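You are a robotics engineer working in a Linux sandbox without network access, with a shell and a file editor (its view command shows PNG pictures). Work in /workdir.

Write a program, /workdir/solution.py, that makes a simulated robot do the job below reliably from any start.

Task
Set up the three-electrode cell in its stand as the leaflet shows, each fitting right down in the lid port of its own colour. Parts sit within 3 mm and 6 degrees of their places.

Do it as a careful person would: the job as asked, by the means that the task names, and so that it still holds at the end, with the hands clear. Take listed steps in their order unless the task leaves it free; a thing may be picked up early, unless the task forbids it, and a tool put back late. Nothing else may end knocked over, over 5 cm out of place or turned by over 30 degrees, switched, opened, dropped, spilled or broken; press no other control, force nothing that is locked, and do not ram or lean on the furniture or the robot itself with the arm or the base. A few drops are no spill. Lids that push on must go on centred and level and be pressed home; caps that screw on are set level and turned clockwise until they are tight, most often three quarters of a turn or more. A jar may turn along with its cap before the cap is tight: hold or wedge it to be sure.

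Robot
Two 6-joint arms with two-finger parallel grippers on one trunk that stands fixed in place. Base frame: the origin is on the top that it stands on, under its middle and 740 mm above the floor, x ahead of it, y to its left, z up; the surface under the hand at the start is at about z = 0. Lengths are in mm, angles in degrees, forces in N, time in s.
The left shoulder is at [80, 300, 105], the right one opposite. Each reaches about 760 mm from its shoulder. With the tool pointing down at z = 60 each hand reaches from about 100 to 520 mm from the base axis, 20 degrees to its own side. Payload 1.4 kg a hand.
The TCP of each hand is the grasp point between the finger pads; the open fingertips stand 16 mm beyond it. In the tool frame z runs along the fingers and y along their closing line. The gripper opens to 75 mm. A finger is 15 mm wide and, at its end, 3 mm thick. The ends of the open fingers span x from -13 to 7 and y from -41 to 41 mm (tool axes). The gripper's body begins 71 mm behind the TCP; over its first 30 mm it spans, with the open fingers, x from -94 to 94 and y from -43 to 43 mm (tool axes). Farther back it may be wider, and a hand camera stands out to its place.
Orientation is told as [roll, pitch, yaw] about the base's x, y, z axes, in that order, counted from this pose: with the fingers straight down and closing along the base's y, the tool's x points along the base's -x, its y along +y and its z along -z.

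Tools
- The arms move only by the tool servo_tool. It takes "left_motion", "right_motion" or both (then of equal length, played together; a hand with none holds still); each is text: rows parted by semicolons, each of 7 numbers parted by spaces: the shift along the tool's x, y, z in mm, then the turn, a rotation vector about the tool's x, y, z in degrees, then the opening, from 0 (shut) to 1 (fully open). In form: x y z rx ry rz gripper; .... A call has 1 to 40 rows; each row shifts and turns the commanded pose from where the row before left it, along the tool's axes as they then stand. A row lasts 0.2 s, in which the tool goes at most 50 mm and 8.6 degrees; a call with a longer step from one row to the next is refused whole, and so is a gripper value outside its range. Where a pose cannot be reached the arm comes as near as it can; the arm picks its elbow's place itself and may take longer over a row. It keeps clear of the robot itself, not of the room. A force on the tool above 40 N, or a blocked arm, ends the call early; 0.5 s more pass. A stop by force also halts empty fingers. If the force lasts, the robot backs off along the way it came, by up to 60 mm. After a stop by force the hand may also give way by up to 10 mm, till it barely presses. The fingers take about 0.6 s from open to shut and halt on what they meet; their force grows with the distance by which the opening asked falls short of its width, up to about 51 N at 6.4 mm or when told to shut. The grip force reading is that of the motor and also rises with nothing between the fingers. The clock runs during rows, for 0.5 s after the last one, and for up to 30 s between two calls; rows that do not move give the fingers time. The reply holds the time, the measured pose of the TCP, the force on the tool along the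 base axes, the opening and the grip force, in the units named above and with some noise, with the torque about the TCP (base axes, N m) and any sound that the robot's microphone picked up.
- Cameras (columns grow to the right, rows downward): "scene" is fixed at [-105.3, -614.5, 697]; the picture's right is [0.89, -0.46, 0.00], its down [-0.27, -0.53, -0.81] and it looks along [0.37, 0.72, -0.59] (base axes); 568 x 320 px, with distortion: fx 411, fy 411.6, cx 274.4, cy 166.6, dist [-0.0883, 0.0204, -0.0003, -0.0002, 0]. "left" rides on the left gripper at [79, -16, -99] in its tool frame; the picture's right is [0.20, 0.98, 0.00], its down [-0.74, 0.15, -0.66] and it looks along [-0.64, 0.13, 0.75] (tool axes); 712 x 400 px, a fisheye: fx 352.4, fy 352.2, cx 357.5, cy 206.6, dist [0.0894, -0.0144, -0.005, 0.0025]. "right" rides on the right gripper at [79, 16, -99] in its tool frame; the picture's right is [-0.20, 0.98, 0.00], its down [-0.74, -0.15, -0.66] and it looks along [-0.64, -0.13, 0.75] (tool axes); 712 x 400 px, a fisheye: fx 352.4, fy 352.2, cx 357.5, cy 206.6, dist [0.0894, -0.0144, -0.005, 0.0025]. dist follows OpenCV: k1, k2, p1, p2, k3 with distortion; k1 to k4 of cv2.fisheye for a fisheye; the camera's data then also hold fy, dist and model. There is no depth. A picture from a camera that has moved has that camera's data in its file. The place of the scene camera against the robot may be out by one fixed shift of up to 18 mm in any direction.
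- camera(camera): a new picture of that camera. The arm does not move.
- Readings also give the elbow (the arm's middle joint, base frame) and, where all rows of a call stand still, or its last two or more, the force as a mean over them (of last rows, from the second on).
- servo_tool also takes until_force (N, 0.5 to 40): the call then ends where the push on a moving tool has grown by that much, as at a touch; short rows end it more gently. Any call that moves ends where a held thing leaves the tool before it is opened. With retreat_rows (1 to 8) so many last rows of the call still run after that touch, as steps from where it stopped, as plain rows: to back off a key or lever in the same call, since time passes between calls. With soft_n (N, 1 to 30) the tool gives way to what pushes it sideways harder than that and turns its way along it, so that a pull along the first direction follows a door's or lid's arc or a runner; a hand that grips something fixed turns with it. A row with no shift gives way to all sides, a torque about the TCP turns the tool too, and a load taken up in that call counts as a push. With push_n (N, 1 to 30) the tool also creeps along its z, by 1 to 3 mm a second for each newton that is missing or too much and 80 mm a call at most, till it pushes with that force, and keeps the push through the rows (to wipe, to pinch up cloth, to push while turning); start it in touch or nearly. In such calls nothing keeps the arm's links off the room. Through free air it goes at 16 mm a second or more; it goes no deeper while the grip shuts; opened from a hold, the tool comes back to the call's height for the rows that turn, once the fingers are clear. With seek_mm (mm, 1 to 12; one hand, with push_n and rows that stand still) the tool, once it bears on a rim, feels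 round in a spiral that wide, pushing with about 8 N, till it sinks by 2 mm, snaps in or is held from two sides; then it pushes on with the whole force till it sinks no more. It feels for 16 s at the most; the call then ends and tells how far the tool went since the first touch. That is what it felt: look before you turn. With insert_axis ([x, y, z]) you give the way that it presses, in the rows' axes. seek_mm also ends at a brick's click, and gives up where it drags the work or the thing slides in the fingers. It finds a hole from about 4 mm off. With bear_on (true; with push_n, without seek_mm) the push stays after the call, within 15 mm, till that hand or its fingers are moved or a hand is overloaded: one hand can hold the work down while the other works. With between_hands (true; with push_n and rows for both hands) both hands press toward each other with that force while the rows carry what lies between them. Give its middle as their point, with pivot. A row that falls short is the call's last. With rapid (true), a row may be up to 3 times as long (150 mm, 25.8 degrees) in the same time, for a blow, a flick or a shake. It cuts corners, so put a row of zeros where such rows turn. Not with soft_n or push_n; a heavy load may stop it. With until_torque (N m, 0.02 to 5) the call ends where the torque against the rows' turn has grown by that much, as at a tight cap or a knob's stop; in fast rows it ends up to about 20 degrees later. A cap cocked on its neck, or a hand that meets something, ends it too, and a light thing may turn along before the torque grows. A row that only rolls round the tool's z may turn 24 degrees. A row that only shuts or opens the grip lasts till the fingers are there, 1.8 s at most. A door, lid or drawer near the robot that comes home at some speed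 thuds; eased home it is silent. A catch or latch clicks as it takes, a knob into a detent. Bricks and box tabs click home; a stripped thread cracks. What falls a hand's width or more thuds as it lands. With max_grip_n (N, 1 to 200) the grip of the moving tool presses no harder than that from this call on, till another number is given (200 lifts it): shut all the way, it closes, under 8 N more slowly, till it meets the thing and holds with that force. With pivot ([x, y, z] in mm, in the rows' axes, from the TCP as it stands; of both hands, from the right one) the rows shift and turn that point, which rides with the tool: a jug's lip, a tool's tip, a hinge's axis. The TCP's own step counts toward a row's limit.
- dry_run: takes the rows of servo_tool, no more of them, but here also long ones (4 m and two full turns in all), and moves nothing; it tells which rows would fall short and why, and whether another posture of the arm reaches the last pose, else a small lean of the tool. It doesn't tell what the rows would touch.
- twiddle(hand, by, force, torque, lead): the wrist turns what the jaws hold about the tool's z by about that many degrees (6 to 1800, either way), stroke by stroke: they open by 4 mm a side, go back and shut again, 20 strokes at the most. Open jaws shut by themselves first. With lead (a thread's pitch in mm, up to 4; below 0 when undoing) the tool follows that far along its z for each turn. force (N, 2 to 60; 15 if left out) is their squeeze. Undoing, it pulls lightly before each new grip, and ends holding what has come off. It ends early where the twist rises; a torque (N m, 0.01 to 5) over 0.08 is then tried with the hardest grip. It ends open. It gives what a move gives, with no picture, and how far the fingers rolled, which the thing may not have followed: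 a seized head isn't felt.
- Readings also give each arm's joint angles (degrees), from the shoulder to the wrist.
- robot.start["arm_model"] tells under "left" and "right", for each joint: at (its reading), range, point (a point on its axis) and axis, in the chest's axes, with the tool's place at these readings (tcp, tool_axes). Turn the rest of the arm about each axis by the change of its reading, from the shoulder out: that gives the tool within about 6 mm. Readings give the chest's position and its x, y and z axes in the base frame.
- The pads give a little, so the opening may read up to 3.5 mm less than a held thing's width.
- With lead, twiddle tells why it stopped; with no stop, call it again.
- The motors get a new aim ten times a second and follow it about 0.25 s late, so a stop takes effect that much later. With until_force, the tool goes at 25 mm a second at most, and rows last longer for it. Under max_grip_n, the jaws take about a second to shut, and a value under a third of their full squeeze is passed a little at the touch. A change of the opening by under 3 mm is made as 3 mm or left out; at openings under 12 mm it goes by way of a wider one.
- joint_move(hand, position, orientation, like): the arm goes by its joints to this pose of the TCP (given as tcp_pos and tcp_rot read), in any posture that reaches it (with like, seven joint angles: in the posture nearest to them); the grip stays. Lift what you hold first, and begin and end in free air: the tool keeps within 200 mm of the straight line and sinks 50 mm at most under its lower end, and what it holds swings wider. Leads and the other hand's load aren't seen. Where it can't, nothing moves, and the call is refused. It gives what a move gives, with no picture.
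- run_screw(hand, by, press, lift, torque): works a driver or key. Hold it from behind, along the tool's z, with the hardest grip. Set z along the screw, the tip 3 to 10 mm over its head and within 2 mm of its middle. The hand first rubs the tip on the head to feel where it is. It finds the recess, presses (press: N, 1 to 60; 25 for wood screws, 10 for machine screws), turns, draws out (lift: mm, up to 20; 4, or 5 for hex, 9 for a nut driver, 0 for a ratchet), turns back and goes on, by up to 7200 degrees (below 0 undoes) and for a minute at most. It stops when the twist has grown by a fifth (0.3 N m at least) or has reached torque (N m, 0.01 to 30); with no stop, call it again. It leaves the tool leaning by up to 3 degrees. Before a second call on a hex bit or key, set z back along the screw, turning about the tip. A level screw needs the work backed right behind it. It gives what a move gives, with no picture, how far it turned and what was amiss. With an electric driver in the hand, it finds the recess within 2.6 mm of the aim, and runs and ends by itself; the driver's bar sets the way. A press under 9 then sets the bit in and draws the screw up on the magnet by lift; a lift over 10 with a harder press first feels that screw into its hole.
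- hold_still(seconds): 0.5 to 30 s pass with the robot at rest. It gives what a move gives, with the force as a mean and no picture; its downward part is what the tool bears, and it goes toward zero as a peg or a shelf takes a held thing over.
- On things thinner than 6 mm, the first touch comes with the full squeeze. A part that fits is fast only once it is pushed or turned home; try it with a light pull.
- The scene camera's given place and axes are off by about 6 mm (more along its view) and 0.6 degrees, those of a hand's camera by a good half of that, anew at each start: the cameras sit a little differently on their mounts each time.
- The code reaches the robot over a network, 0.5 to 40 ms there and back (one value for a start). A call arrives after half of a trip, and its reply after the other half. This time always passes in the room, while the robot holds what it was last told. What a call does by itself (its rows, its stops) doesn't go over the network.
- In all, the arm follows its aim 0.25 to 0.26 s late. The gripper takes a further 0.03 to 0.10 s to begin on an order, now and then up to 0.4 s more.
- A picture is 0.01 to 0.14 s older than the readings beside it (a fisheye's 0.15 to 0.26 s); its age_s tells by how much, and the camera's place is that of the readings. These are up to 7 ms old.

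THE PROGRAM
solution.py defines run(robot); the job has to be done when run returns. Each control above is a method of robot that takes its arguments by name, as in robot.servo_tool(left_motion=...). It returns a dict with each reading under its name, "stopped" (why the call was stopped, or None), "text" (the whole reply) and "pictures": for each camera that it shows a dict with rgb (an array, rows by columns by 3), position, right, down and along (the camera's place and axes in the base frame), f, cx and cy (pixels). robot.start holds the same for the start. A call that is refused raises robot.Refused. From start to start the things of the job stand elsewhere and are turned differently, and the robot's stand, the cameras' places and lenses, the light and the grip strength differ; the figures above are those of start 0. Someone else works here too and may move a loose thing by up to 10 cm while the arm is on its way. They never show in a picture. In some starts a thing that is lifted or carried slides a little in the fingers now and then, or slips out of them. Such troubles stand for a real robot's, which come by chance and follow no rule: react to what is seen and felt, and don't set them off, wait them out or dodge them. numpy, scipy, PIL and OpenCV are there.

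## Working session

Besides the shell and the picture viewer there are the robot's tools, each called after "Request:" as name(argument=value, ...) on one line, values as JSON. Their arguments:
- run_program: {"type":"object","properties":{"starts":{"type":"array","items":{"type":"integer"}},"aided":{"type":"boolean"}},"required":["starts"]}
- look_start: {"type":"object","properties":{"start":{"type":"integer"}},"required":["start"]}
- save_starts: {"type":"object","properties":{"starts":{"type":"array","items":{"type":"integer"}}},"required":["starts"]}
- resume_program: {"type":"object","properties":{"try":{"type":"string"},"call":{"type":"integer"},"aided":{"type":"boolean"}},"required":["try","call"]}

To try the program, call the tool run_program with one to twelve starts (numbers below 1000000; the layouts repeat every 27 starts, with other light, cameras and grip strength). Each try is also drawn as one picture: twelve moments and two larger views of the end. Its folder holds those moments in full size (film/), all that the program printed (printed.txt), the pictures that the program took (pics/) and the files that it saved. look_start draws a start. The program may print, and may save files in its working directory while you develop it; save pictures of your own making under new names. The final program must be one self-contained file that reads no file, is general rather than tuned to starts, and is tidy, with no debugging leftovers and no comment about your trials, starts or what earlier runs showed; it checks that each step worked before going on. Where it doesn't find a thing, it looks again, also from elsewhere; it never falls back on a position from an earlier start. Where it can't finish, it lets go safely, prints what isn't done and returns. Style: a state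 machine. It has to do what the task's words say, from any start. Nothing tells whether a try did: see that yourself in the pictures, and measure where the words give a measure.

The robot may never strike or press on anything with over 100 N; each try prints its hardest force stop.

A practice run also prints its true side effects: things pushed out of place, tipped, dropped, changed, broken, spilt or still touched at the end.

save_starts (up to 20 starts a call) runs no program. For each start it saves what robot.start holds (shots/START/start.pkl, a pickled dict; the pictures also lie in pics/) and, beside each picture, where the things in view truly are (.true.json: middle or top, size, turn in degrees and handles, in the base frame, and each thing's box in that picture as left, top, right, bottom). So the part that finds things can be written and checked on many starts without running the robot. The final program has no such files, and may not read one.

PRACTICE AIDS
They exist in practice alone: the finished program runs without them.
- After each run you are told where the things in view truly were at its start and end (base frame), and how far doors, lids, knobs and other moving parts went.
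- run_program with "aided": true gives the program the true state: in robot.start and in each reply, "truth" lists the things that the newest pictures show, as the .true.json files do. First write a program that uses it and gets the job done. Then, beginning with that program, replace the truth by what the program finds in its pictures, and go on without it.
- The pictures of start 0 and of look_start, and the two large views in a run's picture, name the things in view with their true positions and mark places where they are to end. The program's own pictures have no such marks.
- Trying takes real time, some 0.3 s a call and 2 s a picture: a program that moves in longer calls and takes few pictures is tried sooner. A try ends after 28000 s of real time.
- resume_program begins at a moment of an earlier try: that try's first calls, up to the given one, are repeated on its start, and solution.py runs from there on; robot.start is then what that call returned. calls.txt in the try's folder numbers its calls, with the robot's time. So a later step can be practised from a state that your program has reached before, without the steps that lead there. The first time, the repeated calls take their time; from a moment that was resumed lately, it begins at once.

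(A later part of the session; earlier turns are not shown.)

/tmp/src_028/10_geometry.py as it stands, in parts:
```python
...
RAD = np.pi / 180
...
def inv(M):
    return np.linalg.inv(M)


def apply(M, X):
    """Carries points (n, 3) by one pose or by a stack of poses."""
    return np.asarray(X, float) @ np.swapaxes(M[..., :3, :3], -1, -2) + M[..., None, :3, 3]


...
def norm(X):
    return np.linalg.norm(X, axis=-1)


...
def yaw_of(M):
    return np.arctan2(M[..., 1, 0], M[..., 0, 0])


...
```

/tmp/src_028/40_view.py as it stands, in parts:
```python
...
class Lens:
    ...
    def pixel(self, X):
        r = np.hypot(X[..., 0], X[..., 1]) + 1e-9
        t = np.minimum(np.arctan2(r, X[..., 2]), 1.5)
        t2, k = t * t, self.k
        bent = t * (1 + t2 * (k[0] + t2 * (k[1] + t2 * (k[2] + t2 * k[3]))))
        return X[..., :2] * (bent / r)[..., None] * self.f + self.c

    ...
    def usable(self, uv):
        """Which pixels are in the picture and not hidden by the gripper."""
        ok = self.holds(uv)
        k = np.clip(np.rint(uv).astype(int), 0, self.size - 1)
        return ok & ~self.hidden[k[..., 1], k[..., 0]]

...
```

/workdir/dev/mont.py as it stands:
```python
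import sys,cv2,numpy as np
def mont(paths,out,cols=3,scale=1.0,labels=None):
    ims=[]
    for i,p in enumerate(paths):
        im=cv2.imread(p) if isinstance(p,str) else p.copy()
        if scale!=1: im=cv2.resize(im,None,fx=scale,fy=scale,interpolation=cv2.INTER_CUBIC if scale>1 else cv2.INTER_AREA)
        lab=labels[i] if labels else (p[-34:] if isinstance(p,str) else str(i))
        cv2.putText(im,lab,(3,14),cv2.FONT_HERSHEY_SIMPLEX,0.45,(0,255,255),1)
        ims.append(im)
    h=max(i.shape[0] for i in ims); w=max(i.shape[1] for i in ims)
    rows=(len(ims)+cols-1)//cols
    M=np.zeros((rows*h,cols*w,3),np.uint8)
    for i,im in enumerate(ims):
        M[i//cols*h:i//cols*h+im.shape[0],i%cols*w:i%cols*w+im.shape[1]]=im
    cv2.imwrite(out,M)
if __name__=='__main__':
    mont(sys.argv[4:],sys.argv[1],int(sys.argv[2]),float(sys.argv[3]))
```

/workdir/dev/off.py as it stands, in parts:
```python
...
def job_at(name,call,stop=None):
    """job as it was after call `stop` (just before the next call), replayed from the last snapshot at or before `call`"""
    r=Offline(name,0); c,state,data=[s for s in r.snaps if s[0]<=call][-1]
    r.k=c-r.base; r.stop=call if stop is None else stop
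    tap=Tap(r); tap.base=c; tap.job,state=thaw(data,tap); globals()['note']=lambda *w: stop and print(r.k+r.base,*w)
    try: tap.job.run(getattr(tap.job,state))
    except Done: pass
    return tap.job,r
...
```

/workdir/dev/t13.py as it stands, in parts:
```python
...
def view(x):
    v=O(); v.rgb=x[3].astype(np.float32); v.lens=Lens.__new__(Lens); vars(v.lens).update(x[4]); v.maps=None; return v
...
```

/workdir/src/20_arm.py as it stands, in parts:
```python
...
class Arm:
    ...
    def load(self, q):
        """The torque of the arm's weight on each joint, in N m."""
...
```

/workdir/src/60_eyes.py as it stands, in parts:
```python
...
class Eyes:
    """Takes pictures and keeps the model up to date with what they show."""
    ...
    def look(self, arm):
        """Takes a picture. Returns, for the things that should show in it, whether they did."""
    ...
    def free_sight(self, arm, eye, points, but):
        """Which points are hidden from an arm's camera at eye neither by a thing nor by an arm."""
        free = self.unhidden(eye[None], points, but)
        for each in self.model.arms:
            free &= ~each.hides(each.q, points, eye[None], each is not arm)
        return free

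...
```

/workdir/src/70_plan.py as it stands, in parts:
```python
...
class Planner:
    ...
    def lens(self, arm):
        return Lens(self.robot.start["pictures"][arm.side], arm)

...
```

```bash
cd /workdir; cat dev/off.py dev/lib.py; ls runs/033_start15/pics | head -80 | column -c 200
```

```text
from replay import *
exec(open('/workdir/dev/x_log.py').read())
class Done(BaseException): pass
class Offline:
    class Refused(Exception): pass
    def __init__(s, name, call, stop=10**9):
        s.start,(base,s.log),s.snaps=pickle.load(open((glob.glob('/workdir/runs/%s/log.pkl'%name) or glob.glob('/workdir/runs/%s*/log.pkl'%name))[0],'rb')); s.k=call-base; s.base=base; s.stop=stop
    def __getattr__(s,name):
        def call(**kw):
            if s.k+s.base>=s.stop or s.k>=len(s.log): raise Done
            n,k,r=s.log[s.k]; s.k+=1
            if n!=name: print('mismatch',s.k+s.base,n,name); raise Done
            return r
        return call
def job_at(name,call,stop=None):
    """job as it was after call `stop` (just before the next call), replayed from the last snapshot at or before `call`"""
    r=Offline(name,0); c,state,data=[s for s in r.snaps if s[0]<=call][-1]
    r.k=c-r.base; r.stop=call if stop is None else stop
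    tap=Tap(r); tap.base=c; tap.job,state=thaw(data,tap); globals()['note']=lambda *w: stop and print(r.k+r.base,*w)
    try: tap.job.run(getattr(tap.job,state))
    except Done: pass
    return tap.job,r
def show(name,calls,names=None,s=3,size=(500,400),out='/tmp/m.png',cols=3):
    """fits of the pictures taken at these calls"""
    ims=[];labs=[]
    for c in calls:
        j,r=job_at(name,c-1); r.stop=c; side=r.log[r.k][1]['camera']; arm=[a for a in j.arms if a.side==side][0]
        fits=[]; old=Eyes.fit
        def fit(self,view,thing,M,spread):
            f=old(self,view,thing,M,spread); fits.append((view,thing,f)); return f
        Eyes.fit=fit; seen=j.eyes.look(arm); Eyes.fit=old
        v=View(r.log[r.k-1][2]['pictures'][side],arm); im=draw(v,np.eye(4),np.zeros((0,10)),s=s)
        print(c,side[0],' | '.join('%s %.2f n%d sh%.2f su%.0f'%(t.name[:3],f.support,f.count,f.share,f.surprise) for _,t,f in fits if f.count>5))
        for n,f in {t.name:f for _,t,f in fits}.items():
            if hasattr(f,'E'): draw(v,f.M,f.E,f.good,s,im)
        t=j.things[names or j.name]; M=inv(j.model.eye(arm))@j.model.pose(t)
        ims.append(crop(v,im,M,[0,0,0 if t.name in PORTS else 15],*size,s)); labs.append(str(c)+side[0])
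    mont(ims,out,cols,1,labs); return j
import sys,glob,pickle,json,os,time
sys.path.insert(0,'/workdir/dev')
for _f in sorted(glob.glob('/workdir/src/*.py')): exec(compile(open(_f).read(),_f,'exec'))
from mont import mont
np.set_printoptions(precision=2,suppress=True,linewidth=200)
class Fake:
    def __init__(s,start): s.start=start
def shot(n): return pickle.load(open(f'/workdir/shots/{n}/start.pkl','rb'))bash: column: command not found
```

```bash
cd /workdir; grep -H " label " runs/*/notes.txt | awk '{print $1,$3}' | sed 's/runs\///; s/\/notes.txt:[0-9]*//; s/_start/:/' | awk '{printf "%s=%.0f  ", $1,$2}'; echo; ls runs/033_start15/pics | tr '\n' ' ' | cut -c1-1500
```

```text
016:16=-5  016:18=-5  016:2=-40  016:20=-49  017:103=-11  017:105=15  017:108=13  017:112=-67  017:117=-38  017:125=5  018:1001=46  018:1006=9  018:1006=9  018:1006=9  018:1006=9  018:1006=9  018:1006=9  018:1006=9  018:1006=9  018:1006=9  018:1006=9  018:1006=9  018:1006=9  018:1006=9  018:1010=-37  018:1012=8  018:1019=-11  018:1019=-11  018:1023=5  021:1006=5  021:1006=12  021:2000=11  021:2001=12  021:2002=9  021:2003=-9  021:2004=4  021:2004=11  022:1006=56  022:2004=-12  022:2005=5  022:2006=12  022:2007=-43  022:2008=-19  022:2009=-10  022:2010=12  023:2003=-12  023:2004=103  023:2006=44  023:2007=-39  023:2008=-17  023:2009=-31  023:2010=11  024:2003=-10  024:2006=46  024:2007=-50  024:2007=-50  024:2008=-60  024:2009=-59  024:2010=5  025:2009=-54  025:2009=-54  025:2011=0  025:2013=-7  025:2014=12  025:2015=5  025:2016=45  025:2017=40  026:2018=51  026:2019=0  026:2020=9  026:2021=57  026:2022=-50  026:2023=-43  026:2024=7  026:2026=-10  026:2039=-5  026:2039=-14  027:2013=-8  027:2013=-8  027:2014=-12  027:2014=-12  027:2014=-12  027:2015=13  027:2016=52  027:2016=58  027:2020=10  027:2022=-52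  027:2022=-58  027:2023=-38  027:2026=-9  029:3026=-28  029:3026=-28  030:1=-10  030:20=48  030:3=10  030:6=10  030:9=46  031:1=-16  031:12=12  031:20=-47  031:3=-8  031:6=-13  032:11=-68  032:17=5  032:2=28  032:23=60  032:23=60  032:25=-12  032:5=-32  032:8=-43  032:8=-43  032:9=-14  033:10=-18  033:10=-28  033:15=0  033:15=0  033:15=0  033:18=38  033:18=44  033:2=14  033:2=14  033:21=-9  033:21=-24  033:22=-11  033:22=-11  
000_left.json 000_left.png 000_right.json 000_right.png 000_scene.json 000_scene.png 005_left.json 005_left.png 008_right.json 008_right.png 011_left.json 011_left.png 013_left.json 013_left.png 016_left.json 016_left.png 021_left.json 021_left.png 023_left.json 023_left.png 026_left.json 026_left.png 042_left.json 042_left.png 047_left.json 047_left.png 050_left.json 050_left.png 052_left.json 052_left.png 059_left.json 059_left.png 062_right.json 062_right.png 064_right.json 064_right.png 065_left.json 065_left.png 069_right.json 069_right.png 072_right.json 072_right.png 075_right.json 075_right.png 078_right.json 078_right.png 082_left.json 082_left.png 083_right.json 083_right.png 085_left.json 085_left.png 088_right.json 088_right.png 090_left.json 090_left.png 092_right.json 092_right.png 095_left.json 095_left.png 097_left.json 097_left.png 106_left.json 106_left.png 110_left.json 110_left.png 113_left.json 113_left.png 115_right.json 115_right.png 117_left.json 117_left.png 120_right.json 120_right.png 122_left.json 122_left.png 124_left.json 124_left.png 136_left.json 136_left.png 141_left.json 141_left.png 143_left.json 143_left.png 146_left.json 146_left.png 148_right.json 148_right.png 150_left.json 150_left.png 152_right.json 152_right.png 155_left.json 155_left.png 157_left.json 157_left.png 164_left.json 164_left.png 167_right.json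 167_right.png 169_right.json 169_right.png 170_left.json 170_left.png 173_right.json 173_right.png 176_right.json 176_right.png 17
```

```bash
cd /workdir; cat > dev/t40.py <<'E'
from off import *
ims=[];labs=[]
for name,calls in (('033_start15',[6,45,65,67,69,71]),):
  for c in calls:
    j,r=job_at(name,c-1); r.stop=c; side=r.log[r.k][1]['camera']; arm=[a for a in j.arms if a.side==side][0]
    old=Eyes.read_label
    def rl(self,view,M):
        eye = inv(M)[:3, 3]; side = np.sign(eye[1])
        points = np.array([(x, 55 * side, z) for x in np.r_[-30:31:2, -62:-44:2, 46:63:2] for z in (7, 8.5, 10)])
        uv, pose = view.lens.pixel(apply(M, points)), self.model.pose(self.things["stand"])
        tall = norm(uv[0] - uv[2]) / 3
        level = cv2.remap(view.rgb, uv[None].astype(np.float32), None, cv2.INTER_LINEAR)[0].mean(1)
        print(c,'eye',eye.round(),'tall %.2f'%tall,'usable',view.lens.usable(uv).mean().round(2),'free',self.free_sight(view.arm, apply(pose, [eye])[0], apply(pose, points), self.things["stand"]).mean().round(2),'let %.1f'%(level[:93].mean() - level[93:].mean()), pose[:3,3].round(), round(yaw_of(pose)/RAD))
    Eyes.read_label=rl; j.eyes.look(arm); Eyes.read_label=old
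    ims.append(np.ascontiguousarray(r.log[r.k-1][2]['pictures'][side]['rgb'])); labs.append(str(c)+side[0])
mont(ims,'/tmp/m.png',2,1,labs)
E
cd dev && python3 t40.py; grep -n "def closeups" -A32 ../src/70_plan.py
```

```text
-- survey None
6 eye [398. -18. 285.] tall 0.67 usable 1.0 free 1.0 let -3.8 [212. 157.   0.] -101
-- carry cell
45 eye [214.  76. 270.] tall 0.71 usable 1.0 free 1.0 let -2.0 [201. 155.  -0.] -99
-- choose cell
65 eye [-215.  -35.  213.] tall 0.94 usable 1.0 free 1.0 let -1.0 [202. 155.  -0.] -99
-- choose cell
67 eye [171. -66. 193.] tall 0.98 usable 1.0 free 1.0 let -4.3 [201. 156.  -0.] -99
-- choose cell
69 eye [-173.   25.  191.] tall 0.94 usable 1.0 free 1.0 let 1.9 [202. 156.  -0.] -99
-- choose cell
71 eye [227.  28. 216.] tall 0.88 usable 1.0 free 1.0 let -5.8 [201. 156.  -0.] -99
180:    def closeups(self, arm, postures, points, spread, but):
181-        """Postures, best first, that show the points against a plain ground and past the other arm, which will be in
182-        the given postures, and do most to pin down a place that has the covariance spread."""
183-        q, eyes = self.viewpoints(arm, self.room(arm, others=postures), points.mean(0)[None], (130, 400), (15, 50))
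184-        shown = self.lens(arm).shows(eyes, points, 20, 480).all(1)
185-        q, eyes = q[shown], eyes[shown, :3, 3]
186-        sight = points[0] - eyes
187-        across = np.eye(3) - unit(sight)[:, :, None] * unit(sight)[:, None]
188-        after = np.linalg.inv(np.linalg.inv(spread) + across / (0.0013 * norm(sight)[:, None, None]) ** 2)
189-        cost = np.sqrt(after[:, 0, 0] + after[:, 1, 1]) + 0.0015 * norm(sight) + 0.08 * effort(q - arm.q)
190-        eyes, points = np.repeat(eyes, len(points), 0), np.tile(points, (len(q), 1))
191-        hidden = arm.other.hides(postures[1], points, eyes) | ~self.eyes.unhidden(eyes, points, but)
192-        behind = points[:, None] + unit(points - eyes)[:, None] * np.arange(40, 600, 20)[:, None]
193-        clutter = self.model.blocks([thing for thing in self.things.values() if thing.root().name != "stand"])
194-        busy = ((block_gaps(clutter, behind) < 8) & (behind[..., 2] > 0)).any(1) | (behind[:, -1, 2] > 0)
195-        return q[np.argsort(cost + (3 * hidden + 1.5 * busy).reshape(len(q), -1).mean(1))[:5]] if len(q) else q
```

View /tmp/m.png

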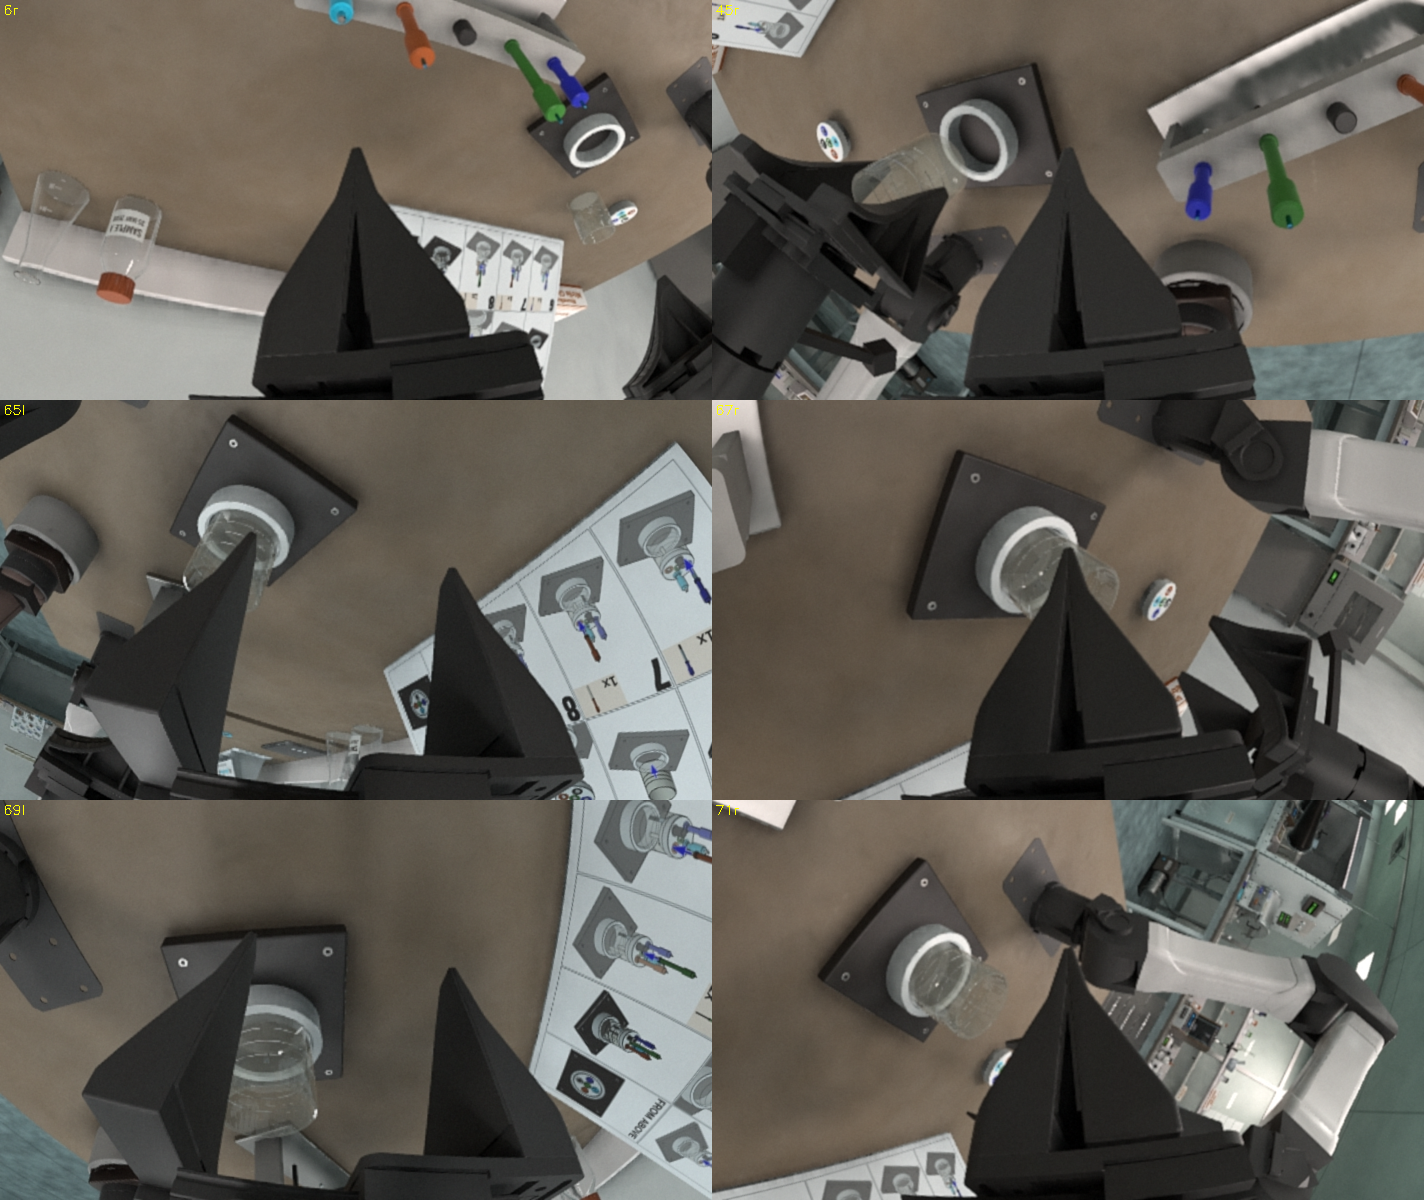

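```bash
cd /workdir; python3 - <<'E'
import json,glob
for n in range(27):
    out={}
    for f in glob.glob(f'shots/{n}/pics/*.true.json'):
        d=json.load(open(f))
        for t in (d if isinstance(d,list) else d.get('things',[])):
            out[t.get('name')]=t
    s=out.get('cell stand'); l=out.get('leaflet')
    if n==0: print(s)
    if s: print(n,{k:s[k] for k in s if k in('middle','turn','turn_deg','centre','top')}, l and l.get('middle'))
E
sed -n 1,179p src/70_plan.py
```

```text
{'name': 'cell stand', 'centre': [293.0, 167.0, 18.0], 'size': [140.0, 110.0, 35.0], 'yaw': -149.0, 'tilt': 0, 'foot_top_z': [0.0, 35.0], 'box': [-43, -227, 319, 80]}
0 {'centre': [293.0, 167.0, 18.0]} None
1 {'centre': [353.0, 225.0, 18.0]} None
2 {'centre': [230.0, 159.0, 18.0]} None
3 {'centre': [285.0, 345.0, 18.0]} None
4 {'centre': [331.0, -220.0, 18.0]} None
5 {'centre': [263.0, -325.0, 18.0]} None
6 {'centre': [303.0, -306.0, 18.0]} None
7 {'centre': [248.0, -237.0, 18.0]} None
8 {'centre': [253.0, -212.0, 18.0]} None
9 {'centre': [236.0, 209.0, 18.0]} None
10 {'centre': [298.0, -299.0, 18.0]} None
11 {'centre': [371.0, -222.0, 18.0]} None
12 {'centre': [284.0, -316.0, 18.0]} None
13 {'centre': [134.0, 118.0, 18.0]} None
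15 {'centre': [201.0, 155.0, 18.0]} None
16 {'centre': [250.0, -317.0, 18.0]} None
17 {'centre': [225.0, -234.0, 18.0]} None
18 {'centre': [234.0, -291.0, 18.0]} None
19 {'centre': [281.0, -223.0, 18.0]} None
20 {'centre': [256.0, 186.0, 18.0]} None
21 {'centre': [318.0, -294.0, 18.0]} None
22 {'centre': [313.0, 234.0, 18.0]} None
23 {'centre': [250.0, -259.0, 18.0]} None
24 {'centre': [282.0, -346.0, 18.0]} None
25 {'centre': [259.0, -272.0, 18.0]} None
26 {'centre': [333.0, 274.0, 18.0]} None


# ---------------------------------------------------------------- choosing grips and viewpoints

class Part:
    """How a part is handled: what it goes into, where, and how deep; its grips, best first, each as a height on its
    axis and that point's x and z in the tool frame, and those for when it lies on its side; its width there, the jaws'
    openings for taking it and for letting go, their force, and the tilt of the hand that suits it."""

    def __init__(self, parent, seat, depth, grips, side_grips, width, openings, force, tilt):
        self.parent, self.seat, self.depth, self.grips, self.side_grips = parent, shift(seat), depth, grips, side_grips
        self.width, self.openings, self.force, self.tilt = width, openings, force, tilt


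def fitting_part(name):
    top = HEAD_TOP[name]
    grips, opening = ([(10, 1, 11)], 22) if name == "black" else ([(top - 9, -1, 10), (top - 7, 4, 13)], 19)
    side_grips = [(top - 4, x, 12.5) for x in (-3, 0.5, 4)]
    return Part("lid", (*PORTS[name], LID_TOP), SHAFT[name], grips, side_grips, 12, (26, opening), 40, 20)


PARTS = dict(cell=Part("stand", (0, 0, 15.2), 19.8, [(46, -1, 0)], [(46, -1, 0)], 57, (OPEN, OPEN), 25, 22),
             lid=Part("cell", (0, 0, 59.9), 9.4, [(14.5, -1, 10)], [], 59, (OPEN, OPEN), 35, 20),
             **{name: fitting_part(name) for name in PORTS})


def stand_off(name):
    """How far the open hand must rise from its grip to be well clear of the part."""
    return SHAPES[name].blocks[-1][-1] - PARTS[name].grips[0][0] + 38


def tip_of(name):
    """The middle of the end of a part that goes in first, in the part's frame."""
    return np.array([0, 0, -SHAFT.get(name, 0)], float)


def balls_of(name):
    """A part as balls (x, y, z, radius) in its own frame."""
    if name in PORTS:
        top = HEAD_TOP[name]
        return np.array([(0, 0, z, 3) for z in np.arange(3 - SHAFT[name], top + 6, 6)]
                        + [(0, 0, z, 6) for z in (6, top - 6)], float)
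    _, _, _, r, top = SHAPES[name].blocks[0]
    points = np.vstack([circle(r - 6, z, 10) for z in np.linspace(6, top - 6, 3 if top > 30 else 2)])
    return np.c_[points, np.full(len(points), 6)]


class Planner:
    """Works out free postures and ways from the model."""

    def __init__(self, robot, model, eyes):
        self.robot, self.model, self.eyes, self.things = robot, model, eyes, model.things
        self.areas, self.tried = [], []

    def open_up(self, a, b):
        """Lets the hands go low between two places."""
        (x, y), way = (a[:2] + b[:2]) / 2, b[:2] - a[:2]
        self.areas = [(x, y, np.arctan2(way[1], way[0]), norm(way) / 2, 0, 190, 999)]

    def body(self, arm, width=None, load=None):
        """The balls that ride with an arm's tool, with those of the thing it holds or of a load (name, pose)."""
        balls = [arm.hand_balls(arm.width if width is None else width)]
        held = [(n, inv(arm.hand()) @ self.model.pose(self.things[n])) for n in self.model.children(arm)]
        for name, M in held if load is None else load:
            b = balls_of(name)
            balls.append(np.c_[apply(M, b[:, :3]), b[:, 3]])
        return np.vstack(balls)

    def room(self, arm, body=None, others=None, but=None, floor=None):
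        """The room around an arm, with the other arm in the given postures, without the thing but, and with the
        things of the floor apart."""
        blocks = self.model.blocks([t for t in self.things.values() if t is not but and t not in (floor or [])])
        if self.things["leaflet"].local is None:
            blocks.append((740, 0, 0, 300, 900, 0, 300))
        balls = [np.c_[arm.other.balls(arm.other.true_frames(q), self.body(arm.other))]
                 for q in ([arm.other.q] if others is None else others)]
        return Room(arm, blocks, np.vstack([np.zeros((0, 4))] + balls), self.body(arm) if body is None else body,
                    self.areas, floor and self.model.blocks(filter(None, floor)))

    def rate(self, arm, name, hands, in_hand, under, opening):
        """How good each of the hand's poses is for taking a part out of its place or putting it there, and how far
        above it the part is clear."""
        part, thing = PARTS[name], self.things[name]
        rises = max(part.depth + RUN_UP + 8, stand_off(name)) + np.arange(0, 100, 20)
        poses = shift(np.outer(np.r_[0, rises[0] / 2, rises], UP)) @ hands[:, None]
        merit, rise = np.full(len(hands), -np.inf), np.zeros(len(hands))
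        ok = arm.spare(arm.ik(poses[:, :3])).min(1) > -3
        q = arm.solve(poses[ok])
        spare = np.minimum.accumulate(arm.spare(q), 1)[:, 2:]
        ok[ok], q, spare = spare[:, 0] > 2, q[spare[:, 0] > 2], spare[spare[:, 0] > 2]
        if ok.any():
            empty = self.room(arm, self.body(arm, opening, []), [], thing, [under])
            laden = self.room(arm, self.body(arm, part.width, [(name, in_hand)]), [], thing)
            clear = np.where(spare > 2, laden.clearance(q[:, 2:].reshape(-1, 6)).reshape(len(q), -1), -99)
            top = np.arange(len(q)), np.argmax(np.minimum(clear, 22), 1)
            gap = np.minimum(empty.clearance(q[:, 0]), np.minimum.accumulate(clear, 1)[top] + 3)
            ease = 0.3 * np.minimum(spare[top], 12) - np.abs(q[:, 0, 4:]) @ [0.04, 0.02] / RAD
            ease -= 0.02 * np.maximum(norm(hands[ok, :3, 3] - arm.base) - 420, 0)
            if under is thing.parent:
                points = apply(hands[ok] @ in_hand, circle(part.width / 2, part.grips[0][0] - 4, 4)).reshape(-1, 3)
                eyes = np.repeat((hands[ok] @ arm.mount)[:, :3, 3] + stand_off(name) * UP, 4, 0)
                ease -= 12 * (1 - self.eyes.unhidden(eyes, points, thing).reshape(-1, 4).mean(1))
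            roomy = 1.5 * np.minimum(gap, 10) + 0.6 * np.minimum(clear[top], 22)
            merit[ok] = np.where(gap > 1.5, roomy + ease, -np.inf)
            rise[ok] = rises[top[1]]
        return merit, rise

    def grip(self, name, W, under, local):
        """For taking a part from the pose W to a seat on the thing under: the best arm, the part's pose in its hand,
        the height of the grip, and how far to lift it; or None."""
        part, thing, best = PARTS[name], self.things[name], (-np.inf,)
        seat, yaws = self.model.pose(under) @ local, turn(2, np.arange(0, 360, 7.5) * RAD)
        self.open_up(W[:3, 3], seat[:3, 3])
        options = [(0.15 * abs(tilt - part.tilt) + 4 * k, tilt, *grip)
                   for tilt in range(-4, 61, 8) for k, grip in enumerate(part.grips)]
        if lying(W):
            options = [(0.1 * tilt + 2 * (side < 0), side * tilt, *grip)
                       for tilt in range(36, 109, 6) for side in (1, -1) for grip in part.side_grips]
        for cost, tilt, height, x, z in sorted(options):
            for arm in self.model.arms:
                if best[0] > 58 - cost:
                    break
                holds = shift([x, 0, z]) @ inv(yaws @ hand_pose([0, 0, height], 0, tilt * RAD))
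                put, _ = self.rate(arm, name, seat @ inv(holds), holds[0], under, part.openings[1])
                if put.max() + 32 - cost > best[0]:
                    take, rise = self.rate(arm, name, W @ inv(holds), holds[0], thing.parent, part.openings[0])
                    merit = take + (put if name == "lid" and under else put.max()) - cost
                    merit -= sum(4 * (norm(unsmall(inv(hold) @ holds)[:, 3:]) < 20 * RAD) for hold in self.tried)
                    k = np.argmax(merit)
                    best = max(best, (merit[k], arm, holds[k], height, rise[k]), key=lambda option: option[0])
        return best[1:] or None

    def free_spot(self, name, seat):
        """A bare place on the table near a part's seat that is handy both for the seat's arm and for the part's."""
        thing = self.things[name]
        here = self.model.pose(thing)[:3, 3]
        spots = seat[:3, 3] * [1, 1, 0] + RNG.uniform([-260, -260, 0], [260, 260, 0], (300, 3))
        merit = np.minimum(block_gaps(self.model.blocks(set(self.things.values()) - {thing}), spots), 110)
        merit -= 0.1 * norm(spots - seat[:3, 3]) + np.maximum(190 - norm(spots), 0) + np.maximum(spots[:, 0] - 400, 0)
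        for place in seat[:3, 3], here:
            arm = min(self.model.arms, key=lambda a: norm(a.base - place))
            merit -= np.maximum(np.abs(norm(spots - arm.base) - 300) - 80, 0)
        return upright(*spots[np.argmax(merit)], yaw_of(seat))

    def setting(self, arm, name, seat, under):
        """The best way to turn a held part over its seat, or None, and from how far above to come."""
        angles = np.arange(-180, 180, 4) if name != "lid" or under is None else np.zeros(1)
        yaws = turn(2, angles * RAD)
        hold = inv(arm.hand()) @ self.model.pose(self.things[name])
        merit, rise = self.rate(arm, name, seat @ yaws @ inv(hold), hold, under, PARTS[name].openings[1])
        merit -= 0.08 * np.abs(angles) * (name == "lid")
        return yaws[np.argmax(merit)] if np.isfinite(merit.max()) else None, rise[np.argmax(merit)]

    def viewpoints(self, arm, room, targets, distance, elevation):
        """Random free postures in which the camera is aimed near one of the targets, with the camera's poses."""
        n = 6000
        target = targets[RNG.integers(0, len(targets), n)]
        away = target - arm.base
        eye = (shift(target) @ turn(2, np.arctan2(away[:, 1], away[:, 0]) + RNG.normal(0, 55 * RAD, n))
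               @ turn(1, (90 + RNG.uniform(*elevation, n)) * RAD) @ shift(np.outer(-RNG.uniform(*distance, n), UP))
               @ turn(2, (90 + RNG.uniform(-130, 130, n)) * RAD)
               @ turn(0, RNG.uniform(-22, 22, n) * RAD) @ turn(1, RNG.uniform(-38, 38, n) * RAD))
        hands = eye @ inv(arm.lens_seat())
        q = arm.solve(hands[arm.spare(arm.ik(hands)) > 0][:900])
        q = q[arm.spare(q) > 4]
        q = q[room.clearance(q) > 28]
        return q, arm.hand(q) @ arm.lens_seat()

    def lens(self, arm):
        return Lens(self.robot.start["pictures"][arm.side], arm)

    def overviews(self, arm, weights, fallen):
        """Postures for looking over the table, best first, with how much of the weighted places each one shows."""
        spots = self.eyes.spots
        targets = spots[RNG.choice(len(spots), 200, p=weights / weights.sum())]
        q, eyes = self.viewpoints(arm, self.room(arm), targets, (260, 380 if fallen else 480), (35 + 20 * fallen, 85))
        worth = self.eyes.covers(self.lens(arm), eyes, fallen) @ weights / (1 + effort(q - arm.q) / 6)
        return [(worth[k], q[k]) for k in np.argsort(-worth)[:5]]
```

```bash
cd /workdir; python3 - <<'E'
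import json,glob,numpy as np
for n in range(27):
    out={}
    for f in glob.glob(f'shots/{n}/pics/*.true.json'):
        d=json.load(open(f))
        for t in (d if isinstance(d,list) else d.get('things',[])):
            out[t.get('name')]=t
    s=out.get('cell stand'); l=out.get('leaflet'); r=out.get('electrode holder')
    if s:
        c=s['centre']; a=np.radians(s['yaw']); 
        print(n,c[:2],'yaw',s['yaw'],'label dir(-y) az %.0f'%((s['yaw']-90+180)%360-180),'to origin az %.0f'%np.degrees(np.arctan2(-c[1],-c[0])), 'leaf',l and (l['centre'][:2],l['yaw']),'rack',r and r['yaw'])
E
ls start0/pics; ls /tmp/*.png | head -50
```

```text
0 [293.0, 167.0] yaw -149.0 label dir(-y) az 121 to origin az -150 leaf ([536.0, 200.0], -90.0) rack -93.0
1 [353.0, 225.0] yaw 118.0 label dir(-y) az 28 to origin az -147 leaf ([614.0, 62.0], -149.0) rack -152.0
2 [230.0, 159.0] yaw 130.0 label dir(-y) az 40 to origin az -145 leaf ([560.0, 115.0], -96.0) rack -71.0
3 [285.0, 345.0] yaw 163.0 label dir(-y) az 73 to origin az -130 leaf ([563.0, 140.0], -131.0) rack -142.0
4 [331.0, -220.0] yaw -84.0 label dir(-y) az -174 to origin az 146 leaf None rack -72.0
5 [263.0, -325.0] yaw 22.0 label dir(-y) az -68 to origin az 129 leaf ([573.0, -243.0], -79.0) rack -111.0
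6 [303.0, -306.0] yaw 170.0 label dir(-y) az 80 to origin az 135 leaf ([533.0, -415.0], -99.0) rack -128.0
7 [248.0, -237.0] yaw 152.0 label dir(-y) az 62 to origin az 136 leaf None rack -122.0
8 [253.0, -212.0] yaw 144.0 label dir(-y) az 54 to origin az 140 leaf ([587.0, -379.0], -93.0) rack -91.0
9 [236.0, 209.0] yaw -27.0 label dir(-y) az -117 to origin az -138 leaf ([601.0, 108.0], -110.0) rack -59.0
10 [298.0, -299.0] yaw 19.0 label dir(-y) az -71 to origin az 135 leaf ([572.0, -410.0], -71.0) rack -69.0
11 [371.0, -222.0] yaw 97.0 label dir(-y) az 7 to origin az 149 leaf None rack -100.0
12 [284.0, -316.0] yaw 19.0 label dir(-y) az -71 to origin az 132 leaf None rack -73.0
13 [134.0, 118.0] yaw 85.0 label dir(-y) az -5 to origin az -139 leaf ([580.0, 96.0], -108.0) rack -111.0
15 [201.0, 155.0] yaw 81.0 label dir(-y) az -9 to origin az -142 leaf ([518.0, 206.0], -83.0) rack -77.0
16 [250.0, -317.0] yaw -114.0 label dir(-y) az 156 to origin az 128 leaf ([541.0, -189.0], -89.0) rack -104.0
17 [225.0, -234.0] yaw -57.0 label dir(-y) az -147 to origin az 134 leaf ([467.0, -371.0], -92.0) rack -90.0
18 [234.0, -291.0] yaw 174.0 label dir(-y) az 84 to origin az 129 leaf ([569.0, -203.0], -72.0) rack -111.0
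19 [281.0, -223.0] yaw 19.0 label dir(-y) az -71 to origin az 142 leaf None rack -64.0
20 [256.0, 186.0] yaw -44.0 label dir(-y) az -134 to origin az -144 leaf ([565.0, 210.0], -94.0) rack -54.0
21 [318.0, -294.0] yaw 117.0 label dir(-y) az 27 to origin az 137 leaf ([569.0, -224.0], -91.0) rack -109.0
22 [313.0, 234.0] yaw -145.0 label dir(-y) az 125 to origin az -143 leaf ([564.0, 20.0], -137.0) rack -130.0
23 [250.0, -259.0] yaw -103.0 label dir(-y) az 167 to origin az 134 leaf ([516.0, -312.0], -90.0) rack -86.0
24 [282.0, -346.0] yaw -1.0 label dir(-y) az -91 to origin az 129 leaf ([535.0, -224.0], -91.0) rack -117.0
25 [259.0, -272.0] yaw -8.0 label dir(-y) az -98 to origin az 134 leaf ([540.0, -270.0], -78.0) rack -122.0
26 [333.0, 274.0] yaw -62.0 label dir(-y) az -152 to origin az -141 leaf ([648.0, 110.0], -120.0) rack -132.0
000_left.json
000_left.png
000_right.json
000_right.png
000_scene.json
000_scene.png
/tmp/m.png
/tmp/m1.png
/tmp/m2.png
/tmp/sheet3026.png
/tmp/sheet3026b.png
```

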